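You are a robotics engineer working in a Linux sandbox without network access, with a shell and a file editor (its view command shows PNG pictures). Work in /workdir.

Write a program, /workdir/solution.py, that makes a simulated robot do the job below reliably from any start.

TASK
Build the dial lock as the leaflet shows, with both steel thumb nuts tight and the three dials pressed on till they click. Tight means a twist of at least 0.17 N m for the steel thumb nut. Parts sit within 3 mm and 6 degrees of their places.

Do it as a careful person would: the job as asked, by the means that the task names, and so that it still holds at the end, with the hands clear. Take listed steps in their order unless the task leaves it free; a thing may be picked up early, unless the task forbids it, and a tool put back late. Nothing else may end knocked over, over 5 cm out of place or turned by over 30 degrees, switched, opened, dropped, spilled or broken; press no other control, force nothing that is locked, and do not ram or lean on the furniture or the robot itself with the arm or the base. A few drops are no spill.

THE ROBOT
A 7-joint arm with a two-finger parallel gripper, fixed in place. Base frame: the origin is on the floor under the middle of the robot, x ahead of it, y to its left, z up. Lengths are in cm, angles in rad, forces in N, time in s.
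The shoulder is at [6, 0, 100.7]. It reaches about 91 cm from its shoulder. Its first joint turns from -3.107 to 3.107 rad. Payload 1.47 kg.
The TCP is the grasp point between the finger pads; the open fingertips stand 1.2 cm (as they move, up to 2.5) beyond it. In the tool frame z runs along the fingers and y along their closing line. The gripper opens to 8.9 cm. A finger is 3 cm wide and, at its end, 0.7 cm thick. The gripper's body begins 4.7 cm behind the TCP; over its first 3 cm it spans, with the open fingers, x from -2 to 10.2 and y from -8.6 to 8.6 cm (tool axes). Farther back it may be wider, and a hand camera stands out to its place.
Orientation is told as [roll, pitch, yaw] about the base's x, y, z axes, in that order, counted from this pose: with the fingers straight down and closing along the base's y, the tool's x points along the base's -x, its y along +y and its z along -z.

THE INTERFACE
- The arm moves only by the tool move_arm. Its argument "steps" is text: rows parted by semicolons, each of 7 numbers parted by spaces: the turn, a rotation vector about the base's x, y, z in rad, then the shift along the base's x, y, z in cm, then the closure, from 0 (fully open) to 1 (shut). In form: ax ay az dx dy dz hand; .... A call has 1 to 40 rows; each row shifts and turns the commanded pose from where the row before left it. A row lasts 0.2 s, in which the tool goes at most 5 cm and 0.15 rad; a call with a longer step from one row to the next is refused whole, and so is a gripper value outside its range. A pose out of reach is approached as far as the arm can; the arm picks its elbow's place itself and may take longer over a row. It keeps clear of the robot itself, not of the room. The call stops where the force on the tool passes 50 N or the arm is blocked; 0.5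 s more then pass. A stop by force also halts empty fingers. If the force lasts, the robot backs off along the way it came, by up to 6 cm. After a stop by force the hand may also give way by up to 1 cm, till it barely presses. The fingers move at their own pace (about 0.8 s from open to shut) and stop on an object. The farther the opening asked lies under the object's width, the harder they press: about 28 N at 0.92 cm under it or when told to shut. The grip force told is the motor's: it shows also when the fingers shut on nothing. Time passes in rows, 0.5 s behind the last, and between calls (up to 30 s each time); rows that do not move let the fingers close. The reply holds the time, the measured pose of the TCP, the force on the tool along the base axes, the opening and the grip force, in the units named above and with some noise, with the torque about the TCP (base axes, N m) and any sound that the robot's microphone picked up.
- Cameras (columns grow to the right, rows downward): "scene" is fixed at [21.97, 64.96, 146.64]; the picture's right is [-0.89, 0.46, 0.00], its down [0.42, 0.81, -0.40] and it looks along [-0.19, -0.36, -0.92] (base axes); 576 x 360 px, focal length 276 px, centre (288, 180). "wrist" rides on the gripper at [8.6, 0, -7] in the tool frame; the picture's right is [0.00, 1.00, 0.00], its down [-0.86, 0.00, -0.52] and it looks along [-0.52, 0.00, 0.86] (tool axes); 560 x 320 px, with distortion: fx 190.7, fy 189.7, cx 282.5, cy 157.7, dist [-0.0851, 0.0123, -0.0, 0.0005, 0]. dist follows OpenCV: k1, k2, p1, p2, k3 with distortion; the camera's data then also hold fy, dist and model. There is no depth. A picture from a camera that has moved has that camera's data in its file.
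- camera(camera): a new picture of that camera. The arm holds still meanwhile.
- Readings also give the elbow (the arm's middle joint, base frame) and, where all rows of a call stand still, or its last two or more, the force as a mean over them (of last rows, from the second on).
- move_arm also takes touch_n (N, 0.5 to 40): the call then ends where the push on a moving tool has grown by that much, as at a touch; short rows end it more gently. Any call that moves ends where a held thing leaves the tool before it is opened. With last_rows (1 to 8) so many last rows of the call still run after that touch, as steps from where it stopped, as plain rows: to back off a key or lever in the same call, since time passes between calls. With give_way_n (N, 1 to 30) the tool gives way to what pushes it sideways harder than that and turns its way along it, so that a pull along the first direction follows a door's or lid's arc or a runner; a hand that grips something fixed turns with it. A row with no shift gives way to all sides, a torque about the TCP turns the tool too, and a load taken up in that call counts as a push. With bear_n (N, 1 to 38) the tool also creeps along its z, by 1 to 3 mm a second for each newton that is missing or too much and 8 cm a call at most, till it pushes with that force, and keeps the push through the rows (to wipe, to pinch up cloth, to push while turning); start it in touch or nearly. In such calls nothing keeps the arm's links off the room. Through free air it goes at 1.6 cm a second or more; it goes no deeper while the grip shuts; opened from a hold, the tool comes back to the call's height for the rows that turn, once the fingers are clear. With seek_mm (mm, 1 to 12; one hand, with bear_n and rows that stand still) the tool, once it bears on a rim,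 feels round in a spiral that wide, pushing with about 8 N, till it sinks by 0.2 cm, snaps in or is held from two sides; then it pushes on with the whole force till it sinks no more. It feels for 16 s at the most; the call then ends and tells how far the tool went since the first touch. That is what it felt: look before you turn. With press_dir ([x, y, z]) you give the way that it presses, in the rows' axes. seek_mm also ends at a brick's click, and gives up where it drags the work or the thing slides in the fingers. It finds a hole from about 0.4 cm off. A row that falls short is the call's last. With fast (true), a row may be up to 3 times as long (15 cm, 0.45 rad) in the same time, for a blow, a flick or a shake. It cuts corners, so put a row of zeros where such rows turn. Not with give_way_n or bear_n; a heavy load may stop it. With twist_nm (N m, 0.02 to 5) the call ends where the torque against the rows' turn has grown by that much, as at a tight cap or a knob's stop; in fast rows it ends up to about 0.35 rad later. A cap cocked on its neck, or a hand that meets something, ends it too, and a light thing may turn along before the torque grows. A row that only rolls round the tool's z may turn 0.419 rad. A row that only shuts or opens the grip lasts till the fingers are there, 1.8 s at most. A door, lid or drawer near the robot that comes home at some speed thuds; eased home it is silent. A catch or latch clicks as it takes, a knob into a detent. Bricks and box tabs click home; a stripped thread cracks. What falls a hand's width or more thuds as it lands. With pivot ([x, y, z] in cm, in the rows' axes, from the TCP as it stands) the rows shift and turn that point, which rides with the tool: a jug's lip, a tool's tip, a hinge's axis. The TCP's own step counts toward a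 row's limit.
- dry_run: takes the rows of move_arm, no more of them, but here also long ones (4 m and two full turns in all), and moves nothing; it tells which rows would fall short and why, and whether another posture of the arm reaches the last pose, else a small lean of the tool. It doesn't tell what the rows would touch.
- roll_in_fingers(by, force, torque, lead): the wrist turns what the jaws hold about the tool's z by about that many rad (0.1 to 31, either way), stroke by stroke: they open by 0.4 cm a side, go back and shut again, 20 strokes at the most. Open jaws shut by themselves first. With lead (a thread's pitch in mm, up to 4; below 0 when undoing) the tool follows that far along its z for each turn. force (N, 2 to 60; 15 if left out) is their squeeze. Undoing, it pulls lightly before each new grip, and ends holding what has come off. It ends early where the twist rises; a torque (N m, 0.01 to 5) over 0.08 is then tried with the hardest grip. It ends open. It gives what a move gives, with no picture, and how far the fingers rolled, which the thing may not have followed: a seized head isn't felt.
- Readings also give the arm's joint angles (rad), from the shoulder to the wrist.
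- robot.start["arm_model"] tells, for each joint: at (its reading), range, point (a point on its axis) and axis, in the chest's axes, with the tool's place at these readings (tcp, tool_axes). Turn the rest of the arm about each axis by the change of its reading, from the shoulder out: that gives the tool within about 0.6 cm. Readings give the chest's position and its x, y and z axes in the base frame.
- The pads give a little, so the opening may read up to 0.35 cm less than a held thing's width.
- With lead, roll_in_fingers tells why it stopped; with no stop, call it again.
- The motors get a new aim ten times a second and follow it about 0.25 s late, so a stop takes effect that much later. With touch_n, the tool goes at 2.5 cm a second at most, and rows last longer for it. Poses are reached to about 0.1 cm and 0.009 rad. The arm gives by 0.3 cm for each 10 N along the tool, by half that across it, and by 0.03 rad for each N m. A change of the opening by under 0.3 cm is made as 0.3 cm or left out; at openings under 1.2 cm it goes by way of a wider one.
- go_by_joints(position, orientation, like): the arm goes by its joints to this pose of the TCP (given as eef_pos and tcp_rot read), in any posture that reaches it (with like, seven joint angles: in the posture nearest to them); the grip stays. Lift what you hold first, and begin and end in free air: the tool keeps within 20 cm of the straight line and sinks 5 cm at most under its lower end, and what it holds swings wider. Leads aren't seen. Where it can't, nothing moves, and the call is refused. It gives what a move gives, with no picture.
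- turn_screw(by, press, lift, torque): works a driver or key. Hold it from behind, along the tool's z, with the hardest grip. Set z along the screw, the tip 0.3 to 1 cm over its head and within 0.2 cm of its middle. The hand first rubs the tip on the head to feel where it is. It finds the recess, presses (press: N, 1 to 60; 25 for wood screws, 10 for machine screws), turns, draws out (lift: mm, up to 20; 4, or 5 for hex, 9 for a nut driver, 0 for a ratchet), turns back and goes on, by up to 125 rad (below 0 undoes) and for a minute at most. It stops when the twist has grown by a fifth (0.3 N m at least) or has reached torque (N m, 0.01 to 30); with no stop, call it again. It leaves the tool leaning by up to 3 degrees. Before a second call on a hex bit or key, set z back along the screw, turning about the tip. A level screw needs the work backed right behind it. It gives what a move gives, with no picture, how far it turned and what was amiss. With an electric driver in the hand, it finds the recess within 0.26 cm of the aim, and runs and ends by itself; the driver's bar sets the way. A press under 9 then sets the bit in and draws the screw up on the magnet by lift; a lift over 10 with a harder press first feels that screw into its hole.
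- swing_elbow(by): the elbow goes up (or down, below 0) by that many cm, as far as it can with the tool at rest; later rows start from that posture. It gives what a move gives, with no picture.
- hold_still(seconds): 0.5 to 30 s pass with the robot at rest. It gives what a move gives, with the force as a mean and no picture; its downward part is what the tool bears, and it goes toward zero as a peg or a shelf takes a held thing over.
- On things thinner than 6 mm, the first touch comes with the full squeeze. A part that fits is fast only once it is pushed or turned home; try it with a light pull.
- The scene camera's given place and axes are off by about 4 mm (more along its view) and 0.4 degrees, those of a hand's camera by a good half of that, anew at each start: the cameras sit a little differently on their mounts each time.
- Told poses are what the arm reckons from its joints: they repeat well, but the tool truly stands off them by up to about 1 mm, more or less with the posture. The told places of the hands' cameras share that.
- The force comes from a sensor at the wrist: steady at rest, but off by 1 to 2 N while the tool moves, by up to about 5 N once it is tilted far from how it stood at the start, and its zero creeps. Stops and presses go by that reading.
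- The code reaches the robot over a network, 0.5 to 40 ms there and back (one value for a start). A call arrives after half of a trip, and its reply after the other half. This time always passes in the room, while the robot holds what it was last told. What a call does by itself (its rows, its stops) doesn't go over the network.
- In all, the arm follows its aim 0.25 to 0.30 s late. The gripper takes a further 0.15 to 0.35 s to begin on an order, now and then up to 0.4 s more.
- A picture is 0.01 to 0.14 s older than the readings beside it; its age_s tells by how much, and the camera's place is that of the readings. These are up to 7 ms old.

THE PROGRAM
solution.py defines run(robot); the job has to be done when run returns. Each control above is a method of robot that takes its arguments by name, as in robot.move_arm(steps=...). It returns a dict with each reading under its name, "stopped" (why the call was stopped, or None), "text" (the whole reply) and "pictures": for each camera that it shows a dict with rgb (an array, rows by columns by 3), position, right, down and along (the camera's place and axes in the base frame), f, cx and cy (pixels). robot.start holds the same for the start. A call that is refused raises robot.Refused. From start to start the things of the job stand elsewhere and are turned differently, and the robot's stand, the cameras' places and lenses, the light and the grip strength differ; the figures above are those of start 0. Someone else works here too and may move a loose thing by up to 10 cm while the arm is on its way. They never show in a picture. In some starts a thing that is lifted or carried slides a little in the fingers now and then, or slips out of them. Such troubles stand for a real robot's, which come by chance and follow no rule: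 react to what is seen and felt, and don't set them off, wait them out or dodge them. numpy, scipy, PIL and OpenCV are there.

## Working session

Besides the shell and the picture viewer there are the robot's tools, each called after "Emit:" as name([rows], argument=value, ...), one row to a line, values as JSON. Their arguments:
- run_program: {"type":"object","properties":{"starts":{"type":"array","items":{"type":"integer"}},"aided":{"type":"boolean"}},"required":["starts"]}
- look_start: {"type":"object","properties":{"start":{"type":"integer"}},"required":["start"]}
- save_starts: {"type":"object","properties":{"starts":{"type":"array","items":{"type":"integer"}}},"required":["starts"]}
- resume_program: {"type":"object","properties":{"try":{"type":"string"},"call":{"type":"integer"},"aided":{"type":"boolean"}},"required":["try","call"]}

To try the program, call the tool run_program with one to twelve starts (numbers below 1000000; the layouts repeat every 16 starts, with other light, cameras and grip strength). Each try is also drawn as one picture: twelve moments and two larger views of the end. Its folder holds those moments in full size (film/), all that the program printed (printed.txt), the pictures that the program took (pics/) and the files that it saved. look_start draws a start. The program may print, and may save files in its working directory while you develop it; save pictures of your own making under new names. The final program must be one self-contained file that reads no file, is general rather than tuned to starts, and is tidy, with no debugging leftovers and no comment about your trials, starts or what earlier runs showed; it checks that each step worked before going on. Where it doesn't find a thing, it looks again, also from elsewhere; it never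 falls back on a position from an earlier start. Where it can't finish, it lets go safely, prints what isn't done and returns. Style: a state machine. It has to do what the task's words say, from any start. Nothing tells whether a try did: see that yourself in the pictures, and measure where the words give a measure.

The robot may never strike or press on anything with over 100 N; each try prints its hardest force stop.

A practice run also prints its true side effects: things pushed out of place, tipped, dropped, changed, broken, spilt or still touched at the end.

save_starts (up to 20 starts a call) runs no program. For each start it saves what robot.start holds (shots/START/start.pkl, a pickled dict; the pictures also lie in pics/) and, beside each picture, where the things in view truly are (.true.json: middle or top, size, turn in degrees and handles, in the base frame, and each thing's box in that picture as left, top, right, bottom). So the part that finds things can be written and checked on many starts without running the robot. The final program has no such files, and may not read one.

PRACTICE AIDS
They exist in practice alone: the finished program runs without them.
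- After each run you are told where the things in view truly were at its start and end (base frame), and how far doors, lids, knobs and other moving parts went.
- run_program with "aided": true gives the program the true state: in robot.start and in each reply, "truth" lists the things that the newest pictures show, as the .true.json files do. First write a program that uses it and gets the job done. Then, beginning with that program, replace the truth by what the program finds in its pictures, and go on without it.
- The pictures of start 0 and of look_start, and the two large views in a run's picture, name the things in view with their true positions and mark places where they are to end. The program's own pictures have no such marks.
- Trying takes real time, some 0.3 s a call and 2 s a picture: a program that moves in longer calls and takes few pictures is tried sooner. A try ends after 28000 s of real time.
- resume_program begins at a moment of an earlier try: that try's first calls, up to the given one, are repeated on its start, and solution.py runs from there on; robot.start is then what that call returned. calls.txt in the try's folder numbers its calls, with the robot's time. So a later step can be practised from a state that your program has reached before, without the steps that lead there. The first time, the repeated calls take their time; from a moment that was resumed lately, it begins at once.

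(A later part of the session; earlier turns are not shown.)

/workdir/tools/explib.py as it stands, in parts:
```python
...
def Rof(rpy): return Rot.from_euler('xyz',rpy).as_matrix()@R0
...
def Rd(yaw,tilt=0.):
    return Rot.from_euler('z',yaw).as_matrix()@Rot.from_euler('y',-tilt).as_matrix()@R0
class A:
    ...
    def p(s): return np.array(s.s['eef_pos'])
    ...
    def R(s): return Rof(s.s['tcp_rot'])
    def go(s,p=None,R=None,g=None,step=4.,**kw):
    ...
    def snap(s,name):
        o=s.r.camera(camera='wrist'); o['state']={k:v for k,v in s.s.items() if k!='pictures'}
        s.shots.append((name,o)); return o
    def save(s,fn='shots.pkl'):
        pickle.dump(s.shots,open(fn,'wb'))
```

View /workdir/view/a.png

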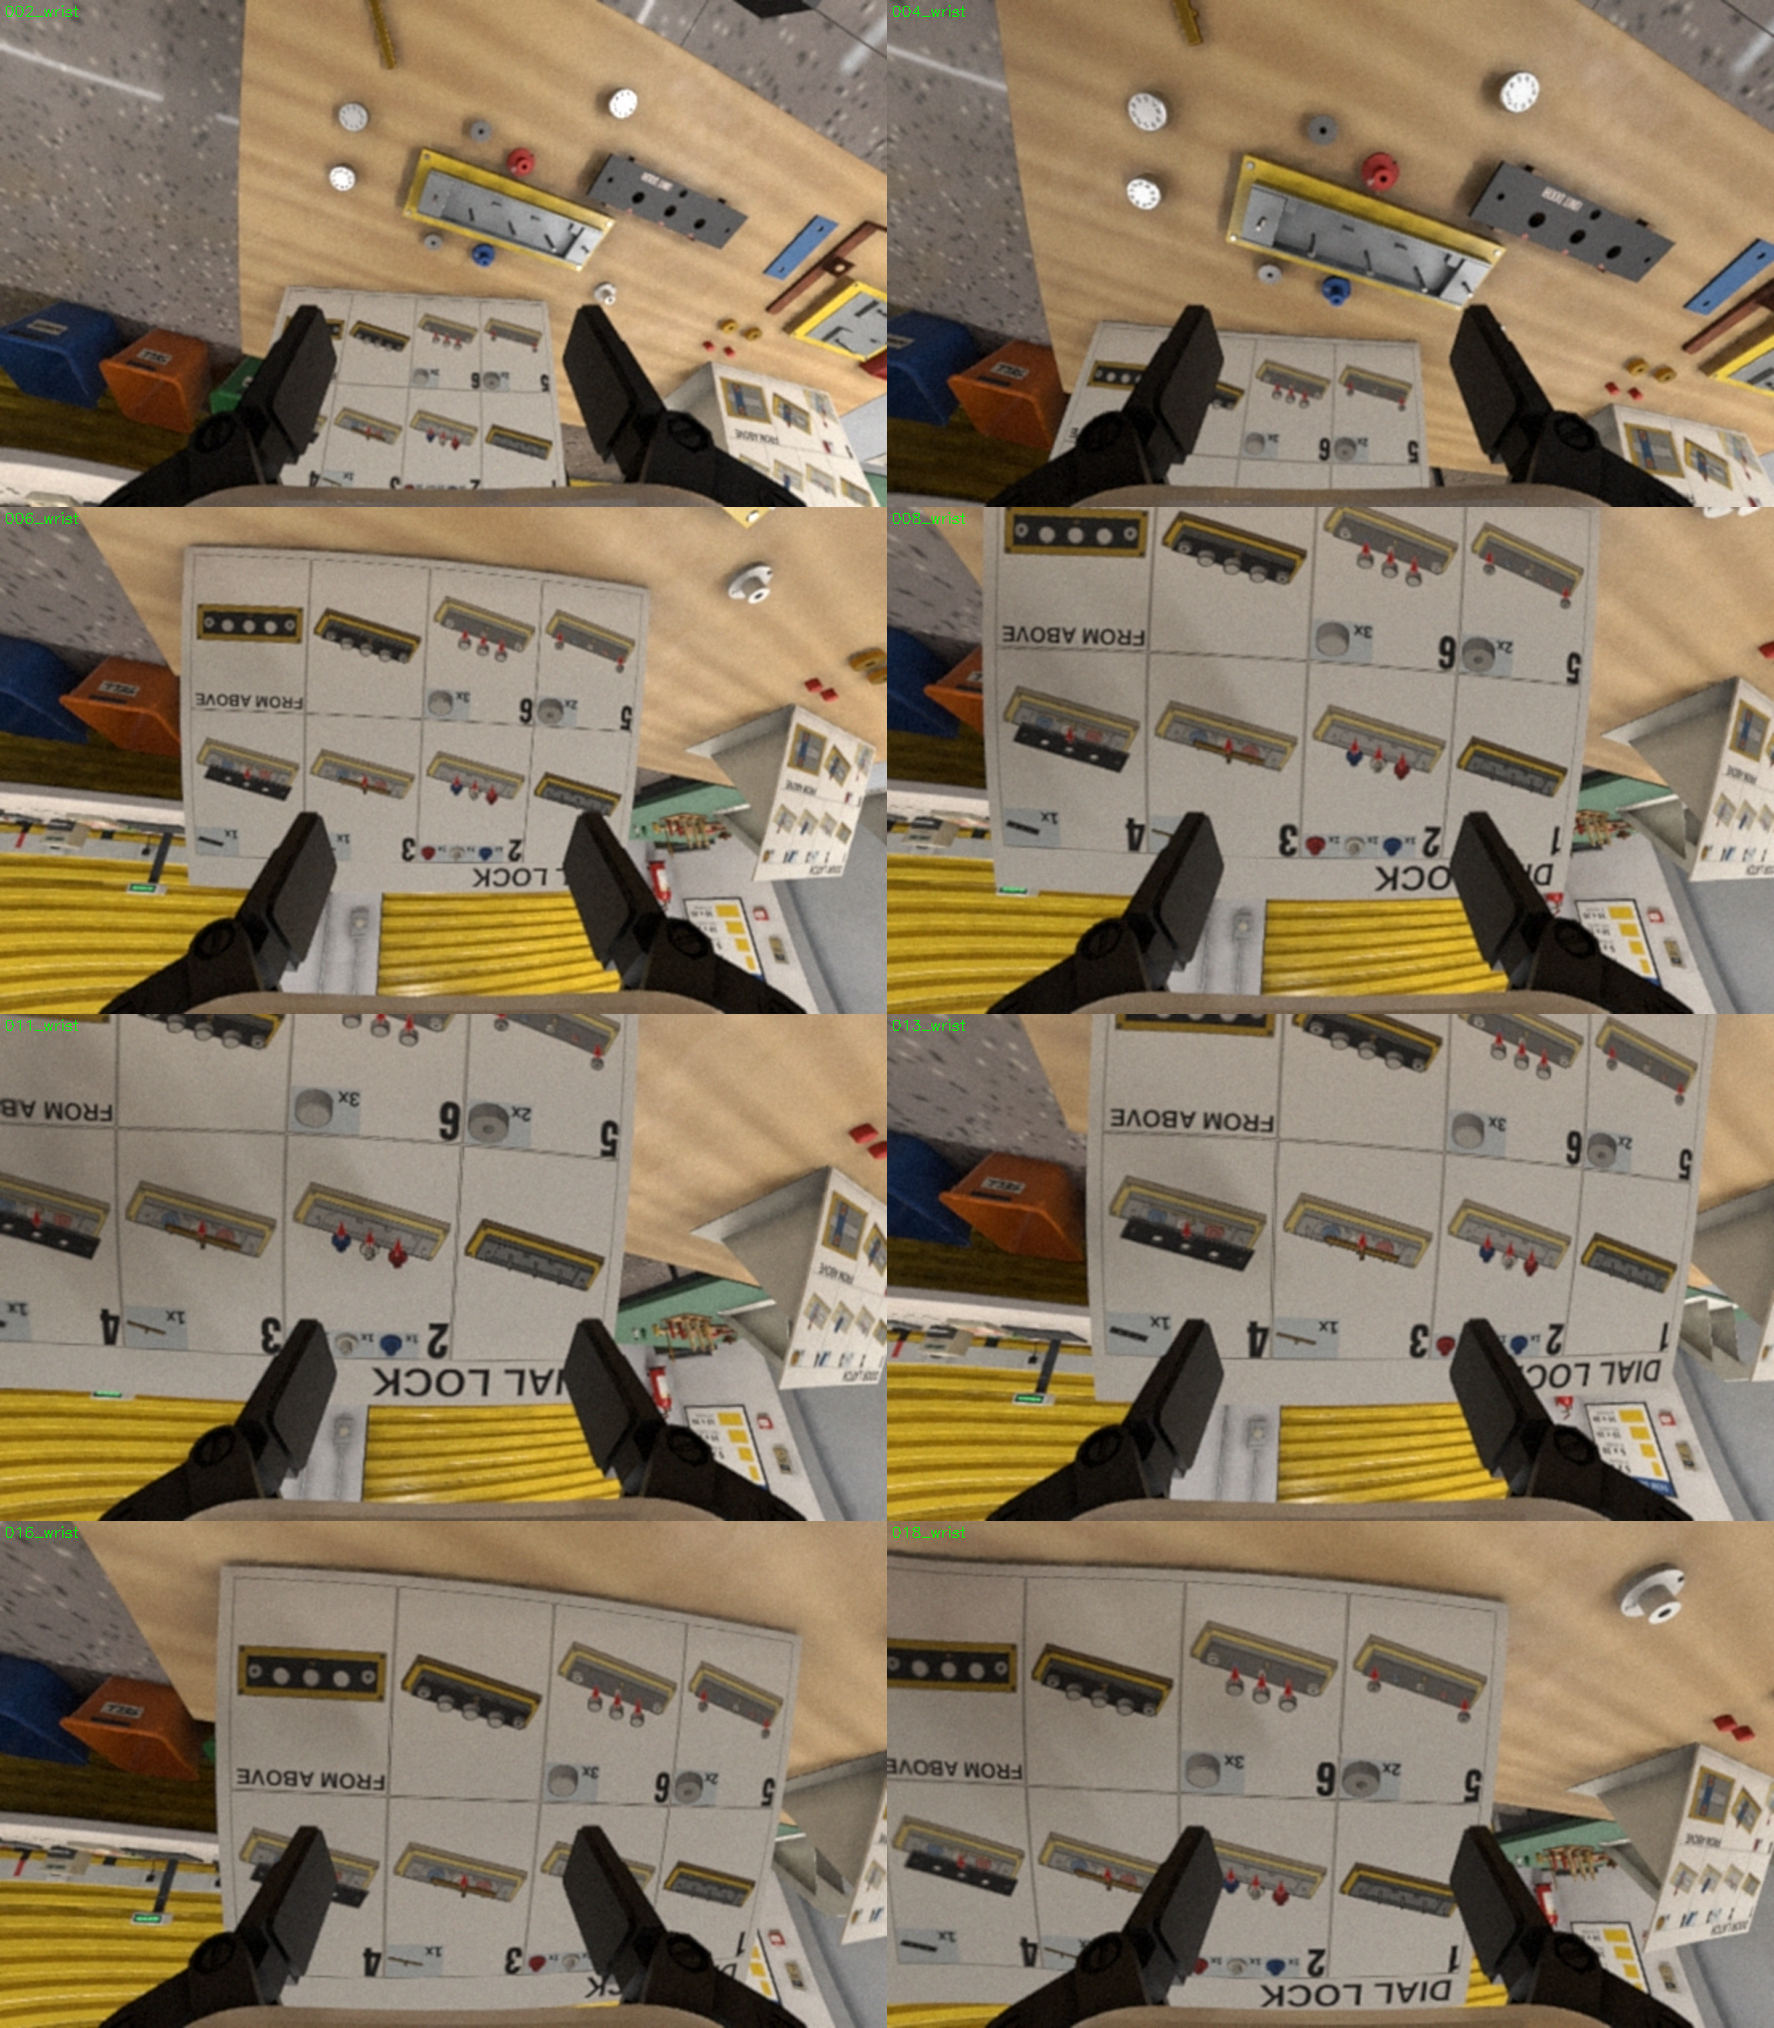

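```bash
cd /workdir; cat > tools/cam.py <<'E'
import numpy as np, cv2, pickle, json
class Cam:
    def __init__(s,p):
        s.rgb=p.get('rgb'); s.o=np.array(p['position'],float)
        s.R=np.array([p['right'],p['down'],p['along']],float)
        u,_,vt=np.linalg.svd(s.R); s.R=u@vt
        s.K=np.array([[p['f'],0,p['cx']],[0,p.get('fy',p['f']),p['cy']],[0,0,1.]]); s.d=np.array(p.get('dist',[0]*5),float)
    def proj(s,P):
        P=np.asarray(P,float); q=(P-s.o)@s.R.T; x=q[...,0]/q[...,2]; y=q[...,1]/q[...,2]
        k1,k2,p1,p2,k3=s.d; r=x*x+y*y; g=1+r*(k1+r*(k2+r*k3))
        xd=x*g+2*p1*x*y+p2*(r+2*x*x); yd=y*g+p1*(r+2*y*y)+2*p2*x*y
        return np.stack([xd*s.K[0,0]+s.K[0,2],yd*s.K[1,1]+s.K[1,2]],-1)
    def ray(s,uv):
        uv=np.asarray(uv,float)
        n=cv2.undistortPointsIter(uv.reshape(-1,1,2),s.K,s.d,None,None,(3,30,1e-9)).reshape(-1,2)
        return (np.c_[n,np.ones(len(n))]@s.R).reshape(uv.shape[:-1]+(3,))
    def onz(s,uv,z):
        r=s.ray(uv); return s.o+r*((z-s.o[2])/r[...,2:3])
    def ortho(s,c,ex,ey,w,h,res):
        xs=np.arange(-w/2,w/2,res)+res/2; ys=np.arange(-h/2,h/2,res)+res/2
        P=np.asarray(c)+xs[None,:,None]*np.asarray(ex)+ys[:,None,None]*np.asarray(ey)
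        m=s.proj(P).astype(np.float32)
        return cv2.remap(s.rgb,m[...,0],m[...,1],cv2.INTER_CUBIC)
def load(run):
    return [(n,Cam(o['pictures']['wrist']),o) for n,o in pickle.load(open(f'runs/{run}/shots.pkl','rb'))]
def tri(cams,uvs):
    A=np.zeros((3,3)); b=np.zeros(3)
    for c,uv in zip(cams,uvs):
        r=c.ray(uv); r/=np.linalg.norm(r); M=np.eye(3)-np.outer(r,r); A+=M; b+=M@c.o
    P=np.linalg.solve(A,b)
    return P,[np.round(c.proj(P)-uv,1) for c,uv in zip(cams,uvs)]
E
cat > /tmp/a.py <<'E'
import sys; sys.path.insert(0,'tools')
from cam import *
S=load('004_start14')
c=S[2][1]
print(c.onz(np.array([[188,39],[655,83]])/1.6,74.1), c.onz(np.array([[190,381]])/1.6,100.5))
print(tri([S[2][1],S[3][1],S[5][1]],np.array([[190,381],[1005-896,897-512],[1106-896,1412-1024]])/1.6))
c=S[1][1]
print(c.onz(np.array([[1258-896,157],[1238-896,246],[1520-896,250],[1485-896,310]])/1.6,75.4))
E
python3 /tmp/a.py
```

```text
[[ 73.52504923 -27.7001288   74.1       ]
 [ 62.0689616   13.43972314  74.1       ]] [[ 23.89668352  -2.25038042 100.5       ]]
(array([ 85.68882395, -22.71481638, 100.83816082]), [array([1.3, 0.5]), array([ 0.2, -2.4]), array([-1.9,  2. ])])
[[ 45.69943639 -13.05991331  75.4       ]
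 [ 55.29805155 -13.11034929  75.4       ]
 [ 45.60722594  14.45220247  75.4       ]
 [ 53.99332223  15.63405637  75.4       ]]
```

```bash
cd /workdir; cat >> tools/explib.py <<'E'
    def goy(s,p,yaw,**kw):
        # yaw reached without crossing the wrist's dead zone (yaw == azimuth)
        p=np.array(p,float)
        az0=np.arctan2(s.p[1],s.p[0]-6); az1=np.arctan2(p[1],p[0]-6)
        y0=s.s['tcp_rot'][2]
        q7=s.s['joint angles'][6]
        y0u=az0+np.pi-q7; y0=y0+2*np.pi*np.round((y0u-y0)/2/np.pi)
        y1=az1+(yaw-az1)%(2*np.pi)
        n=int(np.ceil(abs(y1-y0)/2.5+1e-6)); p0=s.p
        for k in range(1,n+1): s.go(p0+(p-p0)*k/n,Rd(y0+(y1-y0)*k/n),**kw)
E
cat > tools/exp1.py <<'E'
def run(robot):
    a=A(robot)
    yaw=np.radians(15.6)
    u=np.array([np.cos(yaw),np.sin(yaw),0]); v=np.array([-u[1],u[0],0]); Z=np.array([0,0,1.])
    a.go([45,-5,100],Rd(0.35))
    foot=np.array([67.8,-7.1,74]); up=np.cos(0.45)*Z+np.sin(0.45)*u; nrm=-np.cos(0.45)*u+np.sin(0.45)*Z
    R=Rd(yaw,1.0)
    for side,h,dist in [(5,17,20),(15,17,10.5),(5,17,10.5),(-5,17,10.5),(-15,17,10.5),(-5,17,20)]:
        cam=foot+h*up+side*v+dist*nrm
        a.go(cam-R@np.array([8.6,0,-7]),R); a.snap('leaf')
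    a.go([50,-5,100],Rd(0.35))
    def look(name,t,yaw,z,back=4.):
        t=np.array(t,float); d=np.array([np.cos(yaw),np.sin(yaw)])
        a.goy([*(t+back*d),z],yaw); a.snap(name)
    for y in [-8,0,8]: look('case',[50.3,0.8+y],0.45,85,3)
    for y in [8,0,-8]: look('case',[50.3,0.8+y],1.57,85,3)
    for y in [-8,0,8]: look('case',[50.3,0.8+y],3.14,85,3)
    for y in [8,0,-8]: look('case',[50.3,0.8+y],4.71,85,3)
    for yw in [4.71,3.14,1.57]: look('cover',[40.9,20.3],yw,85,3)
    a.goy([40,10,88],1.57)
    for yw,b in [(1.57,-4),(1.57,4),(3.14,-4),(3.14,4)]: look('dial',[32.9,6.4],yw,79.5,b)
    a.goy([40,10,88],3.14)
    for yw,b in [(3.14,-3),(3.14,6)]: look('red',[43.2,-1.2],yw,82,b)
    a.goy([40,-10,88],3.14)
    for yw,b in [(3.14,-3),(3.14,5)]: look('nut',[41.4,-7.4],yw,80,b)
    a.goy([36,-15,88],3.14)
    for yw,b in [(2.13,-4),(2.13,5),(3.7,3),(5.27,-4),(5.27,5)]: look('bar',[32.2,-22.7],yw,80,b)
    a.goy([45,-5,100],3.14)
    a.save()
E
cat tools/explib.py tools/exp1.py > solution.py
```

```text
(no output)
```

Emit:
run_program(starts=[14])

```text
start 14: the program ran to its end; ended at 79 s after 75 calls; force stops 0; side effects: none; picture: runs/005_start14/film.png
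truly, at the start (base frame, cm): red code wheel middle [43.2, -1.2, 75.3], turned 64.0 degrees; white code wheel middle [57.1, 21.1, 75.3], turned 74.0 degrees; blue code wheel middle [57.3, -0.2, 75.3], turned 11.0 degrees; locking bar middle [32.2, -22.7, 75.6], turned 32.0 degrees; black lock cover middle [40.9, 20.3, 75.7], turned -90.0 degrees; number dial middle [44.8, -21.6, 74.8], turned -49.0 degrees; number dial middle [32.9, 6.4, 74.8], turned -46.0 degrees; number dial middle [52.3, -21.5, 74.8], turned -150.0 degrees; steel thumb nut middle [41.4, -7.4, 74.7], turned 38.0 degrees; steel thumb nut middle [57.4, -7.8, 74.7], turned 170.0 degrees; leaflet middle [77.0, -4.5, 87.3], turned -74.0 degrees
truly, at the end (base frame, cm): red code wheel middle [43.2, -1.2, 75.3], turned 64.0 degrees; white code wheel middle [57.1, 21.1, 75.3], turned 74.0 degrees; blue code wheel middle [57.3, -0.2, 75.3], turned 11.0 degrees; locking bar middle [32.2, -22.7, 75.6], turned 32.0 degrees; black lock cover middle [40.9, 20.3, 75.7], turned -90.0 degrees; number dial middle [44.8, -21.6, 74.8], turned -49.0 degrees; number dial middle [32.9, 6.4, 74.8], turned -46.0 degrees; number dial middle [52.3, -21.5, 74.8], turned -150.0 degrees; steel thumb nut middle [41.4, -7.4, 74.7], turned 38.0 degrees; steel thumb nut middle [57.4, -7.8, 74.7], turned 170.0 degrees; leaflet middle [77.0, -4.5, 87.3], turned -74.0 degrees; cover rest middle [40.9, 20.3, 74.7], turned -90.0 degrees
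686] [0.1, -0.1, 0.0] []
go [36.9   6.39 79.5 ] [0.   0.   3.14] -> [36.91, 6.46, 79.49] [-0.004, 0.0, 3.137] None [-0.094, -0.161, 0.321, 2.793, 0.112, 0.506, 0.129] [0.0, -0.1, 0.2] []
go [28.9   6.41 79.5 ] [0.   0.   3.14] -> [28.9, 6.47, 79.46] [0.005, 0.005, 3.136] None [0.045, -0.478, 0.321, 3.049, 0.262, 0.564, 0.113] [0.1, 0.0, 0.3] []
go [40. 10. 88.] [0.   0.   3.14] -> [40.11, 9.96, 88.0] [0.0, -0.009, -3.138] None [-0.054, -0.267, 0.337, 2.571, 0.12, 0.834, 0.187] [-0.2, 0.2, 0.0] []
go [46.2 -1.2 82. ] [0.   0.   3.14] -> [46.22, -1.23, 82.02] [-0.002, 0.005, -3.14] None [-0.208, 0.031, 0.176, 2.484, -0.005, 0.623, -0.03] [0.4, 0.4, 0.0] []
go [37.2  -1.19 82.  ] [0.   0.   3.14] -> [37.06, -1.12, 81.98] [0.0, 0.007, 3.135] None [-0.185, -0.265, 0.162, 2.798, 0.077, 0.599, -0.084] [0.0, 0.2, 0.1] []
go [ 40. -10.  88.] [0.   0.   3.14] -> [40.11, -10.01, 88.01] [0.004, -0.005, -3.14] None [-0.297, -0.255, 0.012, 2.576, -0.002, 0.826, -0.284] [0.4, 0.1, 0.1] []
go [44.4 -7.4 80. ] [0.   0.   3.14] -> [44.36, -7.47, 79.98] [-0.001, -0.001, 3.135] None [-0.255, 0.056, 0.061, 2.531, -0.003, 0.559, -0.183] [0.4, 0.1, 0.3] []
go [36.4  -7.39 80.  ] [0.   0.   3.14] -> [36.28, -7.36, 80.06] [-0.002, 0.0, -3.138] None [-0.269, -0.187, 0.033, 2.803, 0.014, 0.525, -0.253] [0.1, 0.1, 0.4] []
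go [ 36. -15.  88.] [0.   0.   3.14] -> [36.13, -15.02, 87.93] [-0.002, 0.0, 3.138] None [-0.408, -0.325, -0.056, 2.641, -0.023, 0.826, -0.443] [0.2, 0.4, 0.2] []
go [ 34.32 -26.09  80.  ] [0.   0.   2.13] -> [34.29, -26.13, 79.99] [-0.002, -0.003, 2.126] None [-0.602, 0.04, -0.143, 2.55, 0.017, 0.557, 0.257] [0.2, 0.4, 0.4] []
go [ 29.55 -18.46  80.  ] [0.   0.   2.13] -> [29.58, -18.31, 80.03] [0.003, 0.006, 2.133] None [-0.572, -0.236, -0.096, 2.852, -0.054, 0.522, 0.389] [0.5, 0.8, 0.3] []
go [ 29.66 -24.29  80.  ] [ 0.     0.    -2.583] -> [29.66, -24.32, 79.99] [0.001, -0.004, -2.581] None [-0.422, -0.103, -0.387, 2.71, -0.086, 0.527, -1.293] [0.1, 0.2, 0.1] []
go [ 30.08 -19.31  80.  ] [ 0.     0.    -1.013] -> [30.11, -19.36, 79.98] [0.0, -0.002, -1.015] None [-0.218, -0.218, -0.499, 2.81, -0.208, 0.532, -2.653] [0.0, 0.0, 0.4] []
go [ 34.85 -26.94  80.  ] [ 0.     0.    -1.013] -> [34.93, -26.95, 80.03] [0.0, 0.0, -1.015] None [-0.178, 0.079, -0.565, 2.515, 0.079, 0.564, -2.936] [0.1, -0.1, 0.3] []
go [ 45.  -5. 100.] [0.   0.   3.14] -> [44.95, -5.0, 100.05] [0.0, 0.0, -3.142] None [-0.122, -0.279, -0.003, 2.232, -0.002, 1.189, -0.127] [0.3, -0.2, 0.0] []
```

```bash
cd /workdir; cat > /tmp/a.py <<'E'
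import sys; sys.path.insert(0,'tools')
from cam import *
S=load('005_start14')
print([(i,s[0]) for i,s in enumerate(S)])
yaw=np.radians(15.6)
u=np.array([np.cos(yaw),np.sin(yaw),0]); v=np.array([-u[1],u[0],0]); Z=np.array([0,0,1.])
foot=np.array([67.8,-7.1,74]); up=np.cos(0.45)*Z+np.sin(0.45)*u
ims=[S[i+1][1].ortho(foot+19.5*up+sd*v,-v,-up,11,7,0.015) for i,sd in enumerate([15,5,-5,-15])]
m=np.vstack([np.hstack(ims[:2]),np.hstack(ims[2:])])
cv2.imwrite('view/a.png',np.clip(m[:,:,::-1]*1.4,0,255))
E
python3 /tmp/a.py
```

```text
[(0, 'leaf'), (1, 'leaf'), (2, 'leaf'), (3, 'leaf'), (4, 'leaf'), (5, 'leaf'), (6, 'case'), (7, 'case'), (8, 'case'), (9, 'case'), (10, 'case'), (11, 'case'), (12, 'case'), (13, 'case'), (14, 'case'), (15, 'case'), (16, 'case'), (17, 'case'), (18, 'cover'), (19, 'cover'), (20, 'cover'), (21, 'dial'), (22, 'dial'), (23, 'dial'), (24, 'dial'), (25, 'red'), (26, 'red'), (27, 'nut'), (28, 'nut'), (29, 'bar'), (30, 'bar'), (31, 'bar'), (32, 'bar'), (33, 'bar')][ WARN:0@0.189] global loadsave.cpp:1063 imwrite_ Unsupported depth image for selected encoder is fallbacked to CV_8U.
```

View /workdir/view/a.png

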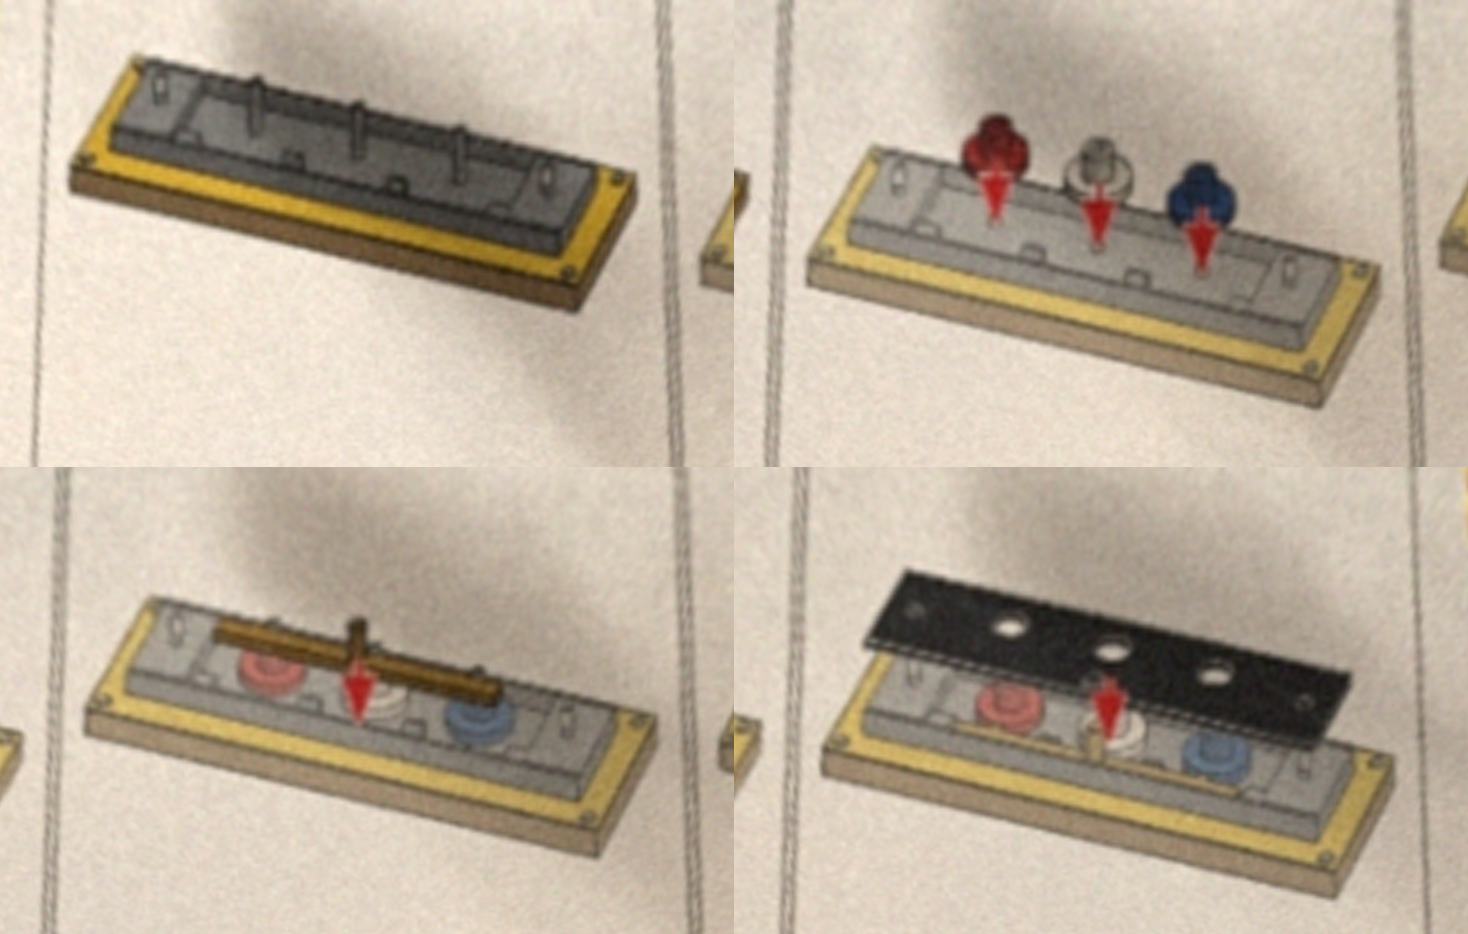

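```bash
cd /workdir; cat > /tmp/a.py <<'E'
import sys; sys.path.insert(0,'tools')
from cam import *
S=load('005_start14')
ims=[cv2.resize(S[i][1].rgb[:240,40:520],None,fx=1.8,fy=1.8,interpolation=cv2.INTER_CUBIC) for i in [7,13,10,16]]
m=np.vstack([np.hstack(ims[:2]),np.hstack(ims[2:])])
cv2.imwrite('view/a.png',m[:,:,::-1])
def crop(i,P,r=45,sc=4):
    c=S[i][1]; uv=c.proj(P)
    return cv2.resize(cv2.getRectSubPix(c.rgb,(2*r,2*r),tuple(map(float,uv))),None,fx=sc,fy=sc,interpolation=cv2.INTER_CUBIC)
ims=[crop(i,[32.9,6.4,75]) for i in [21,22,23,24]]+[crop(i,[43.2,-1.2,75.3]) for i in [25,26]]+[crop(i,[41.4,-7.4,74.8]) for i in [27,28]]
m=np.vstack([np.hstack(ims[:4]),np.hstack(ims[4:])])
cv2.imwrite('view/b.png',m[:,:,::-1])
ims=[cv2.resize(S[i][1].rgb[:260,60:500],None,fx=1.5,fy=1.5,interpolation=cv2.INTER_CUBIC) for i in [29,30,32,33,19,31]]
m=np.vstack([np.hstack(ims[:2]),np.hstack(ims[2:4]),np.hstack(ims[4:])])
cv2.imwrite('view/c.png',m[:,:,::-1])
E
python3 /tmp/a.py
```

```text
(no output)
```

View /workdir/view/a.png

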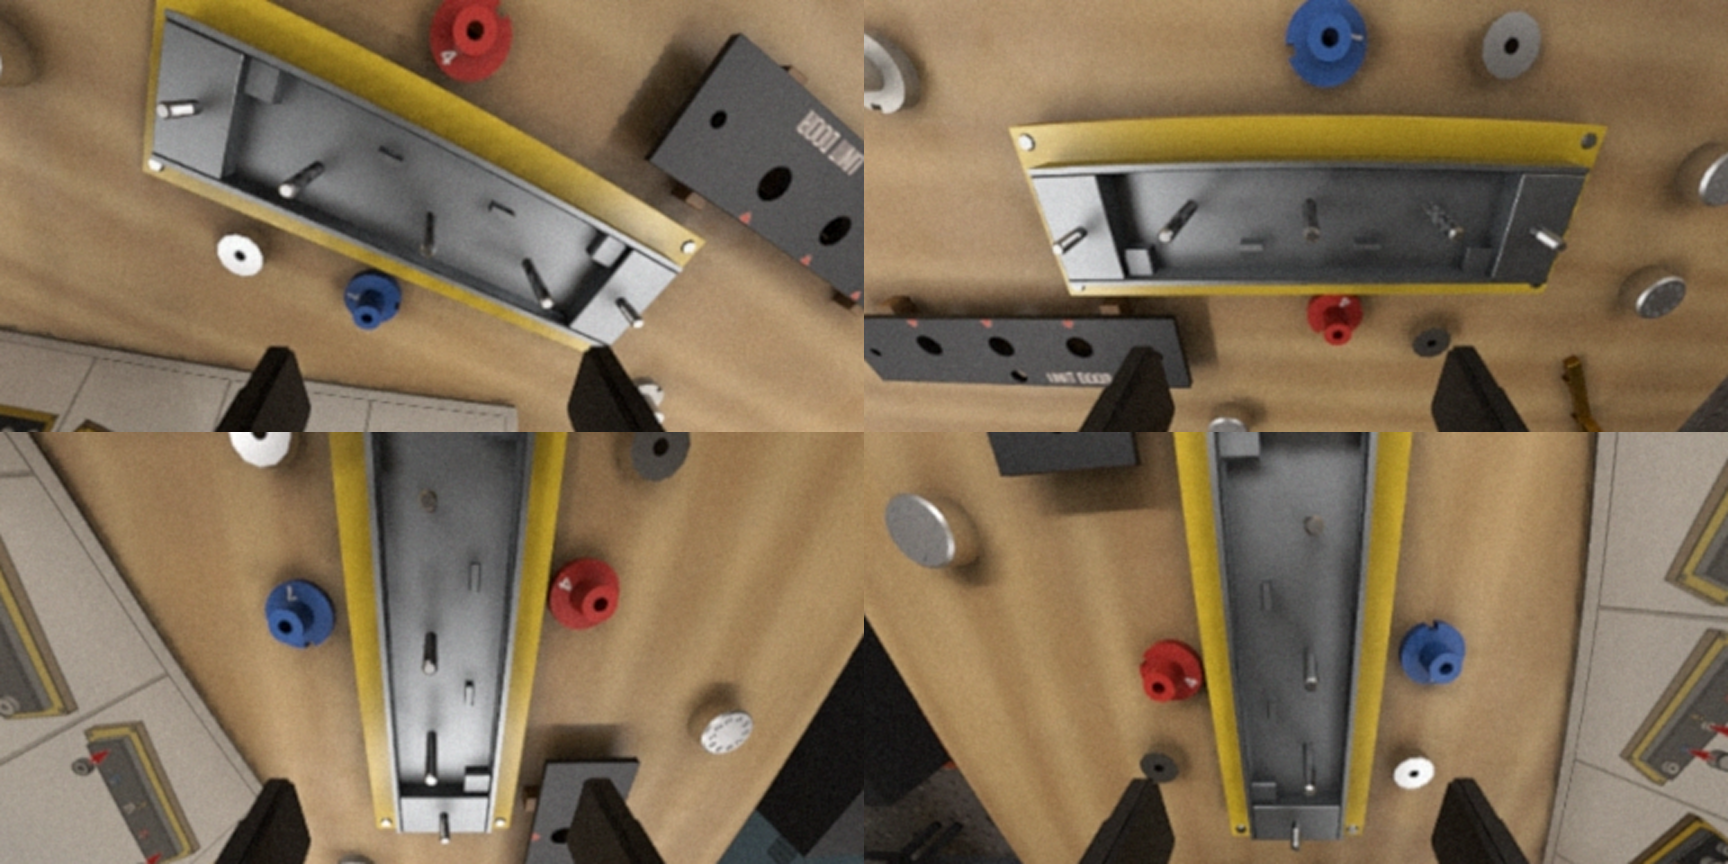

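View /workdir/view/b.png

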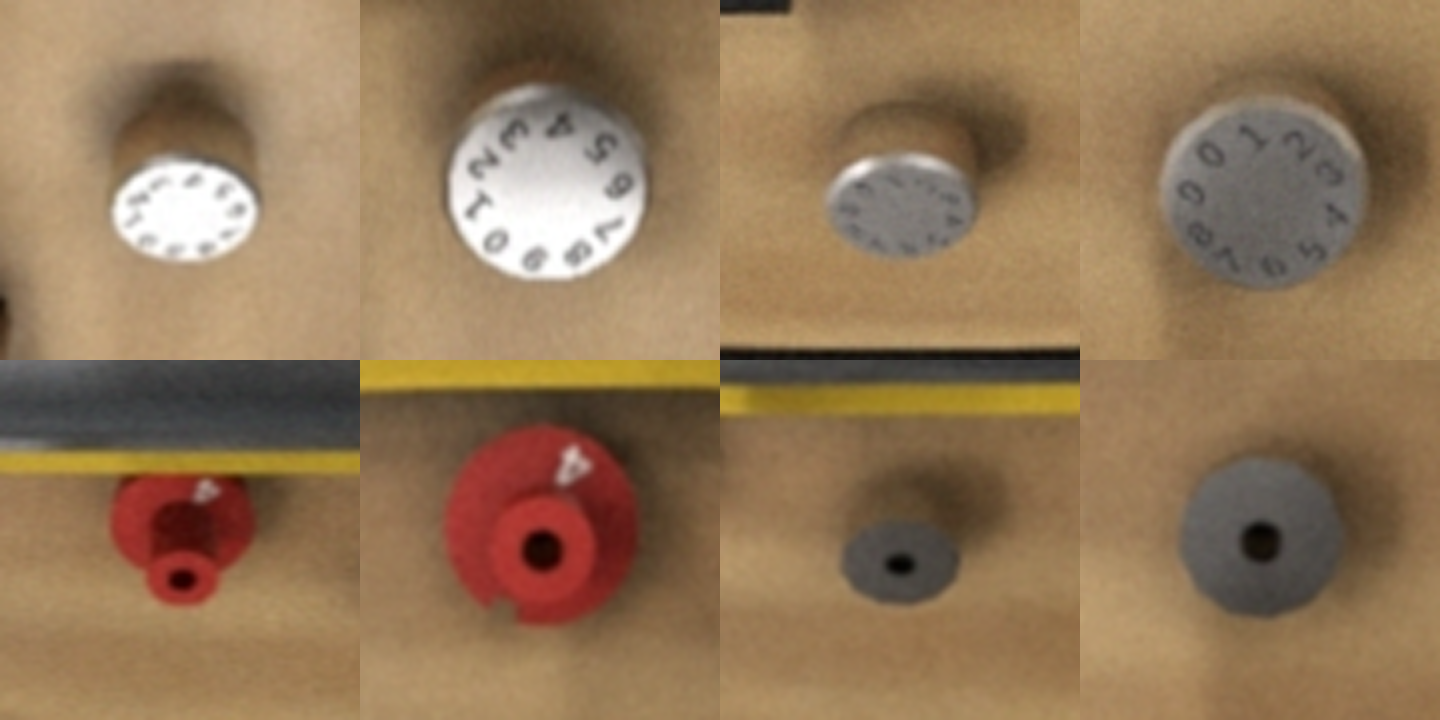

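View /workdir/view/c.png

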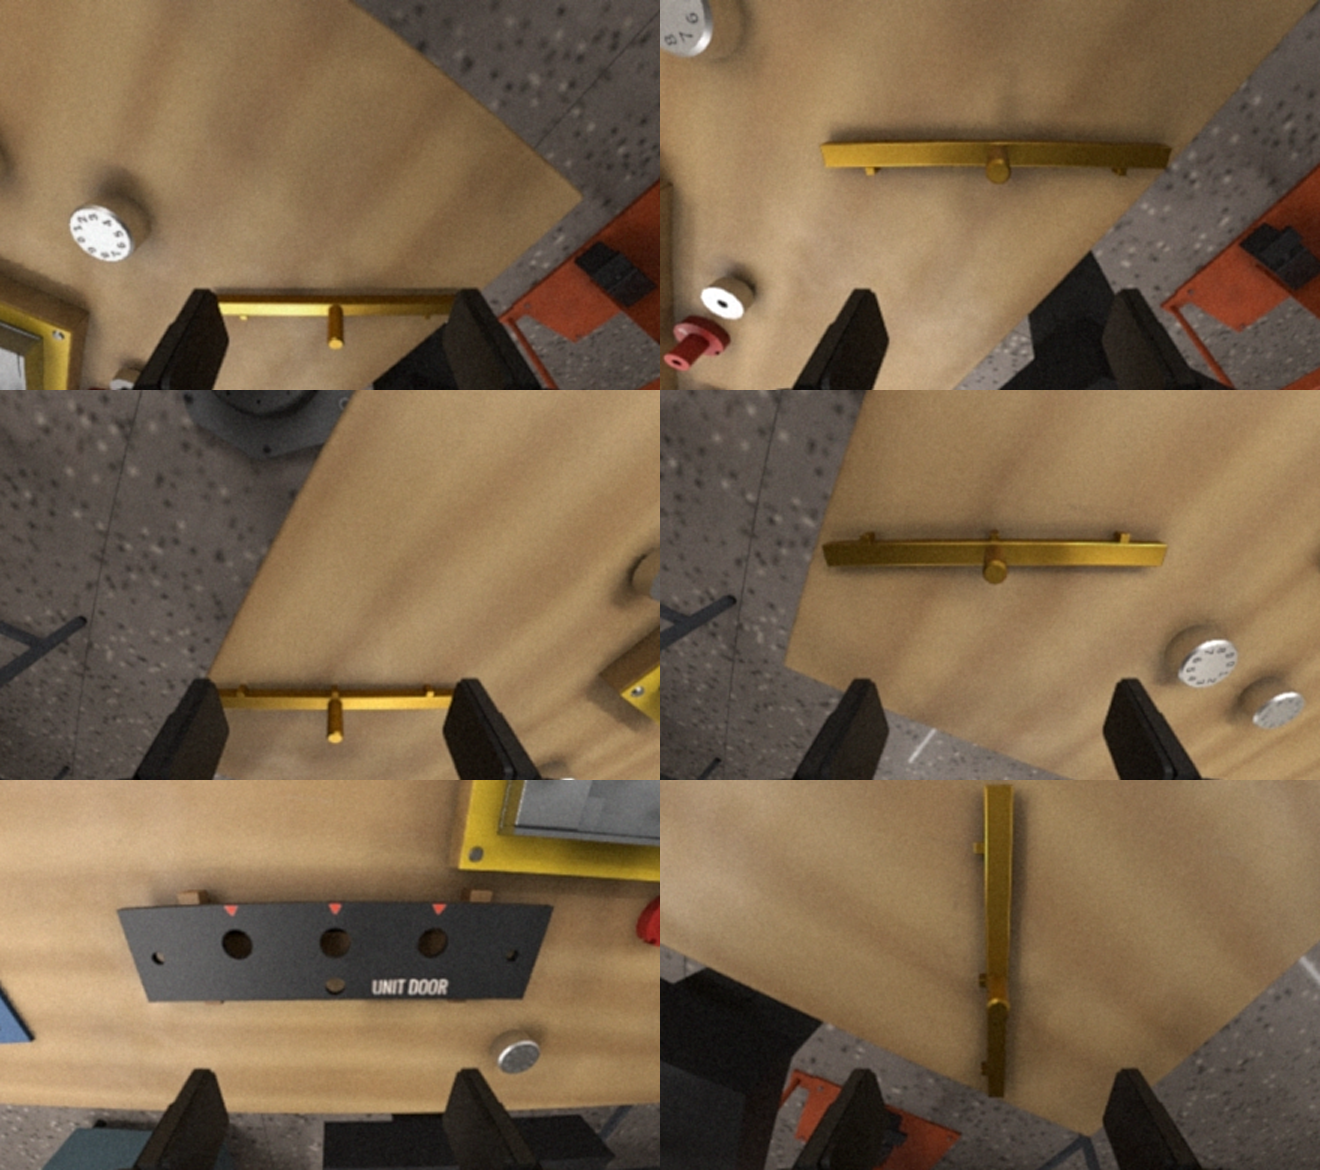

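```bash
cd /workdir; cat > /tmp/a.py <<'E'
import sys; sys.path.insert(0,'tools')
from cam import *
from explib import Rof
from scipy.spatial.transform import Rotation as Rot
from scipy.optimize import least_squares
S=load('005_start14')
# camera in tool frame, as told
for n,c,o in S[6:34:5]:
    R=Rof(o['state']['tcp_rot']); print(np.round(R.T@(c.o-o['state']['eef_pos']),2),np.round(c.R@R,3).tolist())
pts={'red':[43.2,-1.2,76.6],'blue':[57.3,-0.2,76.6],'n1':[41.4,-7.4,75.4],'n2':[57.4,-7.8,75.4]}
obs=[]
for k,P in pts.items():
    for i,(n,c,o) in enumerate(S):
        if n=='leaf': continue
        uv=c.proj(P); q=c.R@(np.array(P)-c.o)
        if not(20<uv[0]<540 and 12<uv[1]<185) or q[2]<0 or np.linalg.norm(q)>20: continue
        im=c.ortho(P,[1,0,0],[0,1,0],1.6,1.6,0.02).astype(float).max(2)
        yy,xx=(np.mgrid[:80,:80]-39.5)*0.02
        g=cv2.GaussianBlur(im,(0,0),5); j=np.unravel_index(np.argmin(g+1000*(np.hypot(xx,yy)>0.45)),g.shape); m=np.array([xx[j],yy[j]])
        for it in range(4):
            r=np.hypot(xx-m[0],yy-m[1]); bg=np.median(im[(r>.45)&(r<.6)]); lo=im[r<.12].mean()
            w=np.clip((bg-im)/(bg-lo)-0.3,0,0.4)*(r<0.5); m=np.array([(w*xx).sum(),(w*yy).sum()])/w.sum()
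        print(k,i,np.round(m,2),round(np.sqrt((w>0.2).sum()*0.0004/np.pi),3),int(bg),int(lo))
        if bg-lo>25: obs.append((list(pts).index(k),i,c.proj(P+np.r_[m,0])))
import copy
def corr(c,x):
    c=copy.copy(c); c.o=c.o+x[:3]@c.R; c.R=Rot.from_rotvec(x[3:6]).as_matrix()@c.R; return c
def f(x):
    P=np.c_[x[6:].reshape(-1,2),[p[2] for p in pts.values()]]
    return np.r_[np.concatenate([corr(S[i][1],x).proj(P[k])-uv for k,i,uv in obs]),x[:3]/0.25*0.5,x[3:6]/0.004*0.5]
x0=np.r_[np.zeros(6),np.array(list(pts.values()))[:,:2].ravel()]
r=least_squares(f,x0,loss='soft_l1'); print(np.round(r.x,3)); print(np.round(r.fun,1)); print(np.std(f(x0)))
np.save('/tmp/cal14.npy',r.x[:6])
E
python3 /tmp/a.py
```

```text
[ 8.57  0.01 -7.08] [[0.0, 1.0, 0.0], [-0.855, 0.0, -0.518], [-0.518, -0.0, 0.855]]
[ 8.57  0.02 -7.07] [[0.001, 1.0, 0.001], [-0.855, 0.002, -0.518], [-0.518, -0.0, 0.855]]
[ 8.57 -0.05 -7.06] [[0.0, 1.0, -0.001], [-0.857, 0.0, -0.516], [-0.516, 0.001, 0.857]]
[ 8.57 -0.   -7.08] [[0.002, 1.0, 0.001], [-0.856, 0.002, -0.518], [-0.518, 0.0, 0.856]]
[ 8.55  0.02 -7.04] [[-0.001, 1.0, 0.002], [-0.856, 0.0, -0.516], [-0.516, -0.002, 0.856]]
[ 8.53  0.03 -7.05] [[-0.001, 1.0, -0.001], [-0.857, -0.001, -0.516], [-0.516, 0.0, 0.857]]
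red 6 [-0.2   0.15] 0.314 174 28
red 7 [-0.27  0.05] 0.318 171 28
red 10 [-0.21 -0.14] 0.309 171 36
red 16 [-0.16 -0.  ] 0.302 171 48
red 17 [-0.14  0.11] 0.319 175 33
red 21 [0.38 0.06] 0.324 178 30
red 23 [ 0.07 -0.33] 0.341 152 54
red 26 [ 0.05 -0.04] 0.32 171 31
red 28 [0.13 0.15] 0.329 203 39
blue 7 [0.04 0.06] 0.293 130 20
blue 10 [ 0.1 -0.1] 0.304 150 15
blue 12 [0.18 0.13] 0.314 185 26
blue 13 [ 0.18 -0.11] 0.32 141 13
blue 14 [ 0.21 -0.2 ] 0.326 146 44
blue 16 [0.16 0.02] 0.308 155 40
blue 17 [0.18 0.12] 0.31 152 17
n1 11 [-0.23 -0.06] 0.298 134 10
n1 17 [-0.15  0.01] 0.296 66 10
n1 21 [ 0.3  -0.15] 0.321 225 21
n1 23 [ 0.09 -0.41] 0.321 60 14
n1 26 [ 0.06 -0.13] 0.315 62 15
n1 28 [ 0.13 -0.02] 0.321 86 20
n2 11 [ 0.03 -0.13] 0.3 124 12
n2 12 [ 0.14 -0.06] 0.3 122 2
n2 13 [ 0.13 -0.27] 0.311 110 17
n2 17 [ 0.11 -0.07] 0.293 251 27
[-7.5000e-02 -5.2000e-02  3.7800e-01  0.0000e+00 -2.0000e-03 -2.0000e-03
  4.3195e+01 -1.2060e+00  5.7287e+01 -2.2800e-01  4.1433e+01 -7.3650e+00
  5.7335e+01 -7.8630e+00]
[ 0.  -0.3 -1.5  0.2 -0.2  0.5  0.3  0.3 -0.2 -0.8  0.5 -0.3 -0.1 -0.2
  0.2 -0.5 -0.1  0.9 -1.1  0.2 -0.1  0.4  0.3  0.1 -0.4 -0.   0.7  0.5
  0.1  0.3  0.1 -0.8 -0.7  0.4  0.1 -0.5  0.3 -0.4  0.  -0.   0.5 -0.4
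 -0.1  0.6 -0.2  0.2  0.6  0.2 -0.   0.   0.1 -0.5 -0.1 -0.1  0.8  0.
 -0.2 -0.3]
2.3317080249374857
```

```bash
cd /workdir; cat > tools/g14.py <<'E'
import sys; sys.path.insert(0,'tools')
from cam import *
from scipy.spatial.transform import Rotation as Rot
import copy
S=load('005_start14'); x=np.load('/tmp/cal14.npy')
def corr(c,x):
    c=copy.copy(c); c.o=c.o+x[:3]@c.R; c.R=Rot.from_rotvec(x[3:6]).as_matrix()@c.R; return c
C=[corr(s[1],x) for s in S]
E
cat > /tmp/a.py <<'E'
import sys; sys.path.insert(0,'tools')
from g14 import *
off={7:(0,0),13:(864,0),10:(0,432),16:(864,432)}
def T(name,d):
    P,e=tri([C[i] for i in d],[(np.array(d[i])-off[i]+.5)/1.8-.5+[40,0] for i in d]); print(name,np.round(P,2),np.abs(e).max())
T('ax-',{7:(288,190),13:(1455,232),16:(1310,788)})
T('ax0',{7:(429,251),13:(1312,235),10:(430,666),16:(1311,683)})
T('ax+',{7:(547,302),13:(1165,235),10:(431,778)})
T('st-',{7:(163,109),13:(1560,243),16:(1295,845)})
T('st+',{7:(638,320),13:(1058,245),10:(445,840)})
T('screw far -',{7:(155,163),13:(1589,140),16:(1354,829)})
T('screw near +',{7:(688,246),13:(1083,287),10:(500,822)})
T('screw far +',{13:(1026,143),10:(386,822)})
T('ycorner far-',{7:(143,171),13:(1608,125)})
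T('ycorner near+',{7:(705,241),13:(1070,295),10:(510,829)})
T('tray far-',{7:(153,152),13:(1593,168),16:(1340,838)})
T('tray near-',{7:(166,11),13:(1541,286),16:(1253,838)})
T('tray near+',{7:(683,268),13:(1074,281),10:(491,832)})
T('tray far+',{13:(1031,168),10:(398,832)})
T('block inner far-',{7:(225,176),13:(1521,174)})
T('stop + corner',{7:(586,256),13:(1126,248),10:(466,767)})
T('guide +',{7:(502,207),13:(1252,245),10:(469,693),16:(1266,597)})
T('guide -',{7:(391,153),13:(1367,244),10:(475,577),16:(1271,708)})
E
python3 /tmp/a.py
```

```text
ax- [50.7  -5.   79.67] 1.2
ax0 [50.65  0.5  79.75] 1.9
ax+ [50.65  6.07 79.68] 1.1
st- [ 49.97 -10.09  78.98] 0.9
st+ [49.94 11.2  78.97] 1.3
screw far - [ 53.81 -12.34  75.87] 0.9
screw near + [46.15 12.98 76.18] 1.8
screw far + [53.79 13.21 76.  ] 0.2
ycorner far- [ 54.47 -12.98  75.8 ] 1.5
ycorner near+ [45.43 14.08 75.85] 0.4
tray far- [ 52.76 -11.81  77.07] 3.0
tray near- [ 47.15 -11.14  77.68] 1.1
tray near+ [47.05 12.62 77.25] 2.2
tray far+ [52.86 12.35 77.44] 0.9
block inner far- [52.41 -8.51 77.14] 2.1
stop + corner [48.78  8.93 76.12] 7.7
guide + [48.73  3.21 76.52] 1.7
guide - [48.73 -2.32 76.53] 2.3
```

```bash
cd /workdir; cat >> tools/g14.py <<'E'
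def og(c,ctr,yaw,w,h,res=0.02,gain=1.,grid=True):
    ex=np.array([np.cos(yaw),np.sin(yaw),0]); ey=np.array([-ex[1],ex[0],0])
    im=np.clip(c.ortho(ctr,ex,-ey,w,h,res)*gain,0,255).astype(np.uint8)
    if grid:
        for x in range(-int(w/2),int(w/2)+1):
            for y in range(-int(h/2),int(h/2)+1):
                cv2.circle(im,(int((x+w/2)/res),int((h/2-y)/res)),1 if (x%5 or y) else 3,(0,255,0),-1)
    return im
E
cat > /tmp/a.py <<'E'
import sys; sys.path.insert(0,'tools')
from g14 import *
y=-np.pi/2
ims=[og(C[13],[49.97,.55,77.3],y,28,7,0.017,1.3),og(C[7],[49.97,.55,76.6],y,28,7,0.017,1.3),og(C[19],[40.9,20.3,76.0],y,28,7,0.017,1.3),
 np.hstack([og(C[33],[32.2,-22.7,74.8],np.radians(32),17,3,0.017,1.3),og(C[32],[32.2,-22.7,74.8],np.radians(32),11,3,0.017,1.3)])[:,:1648]]
print([i.shape for i in ims])
cv2.imwrite('view/a.png',np.vstack(ims)[:,:,::-1])
E
python3 /tmp/a.py
```

```text
[(412, 1648, 3), (412, 1648, 3), (412, 1648, 3), (177, 1648, 3)]
```

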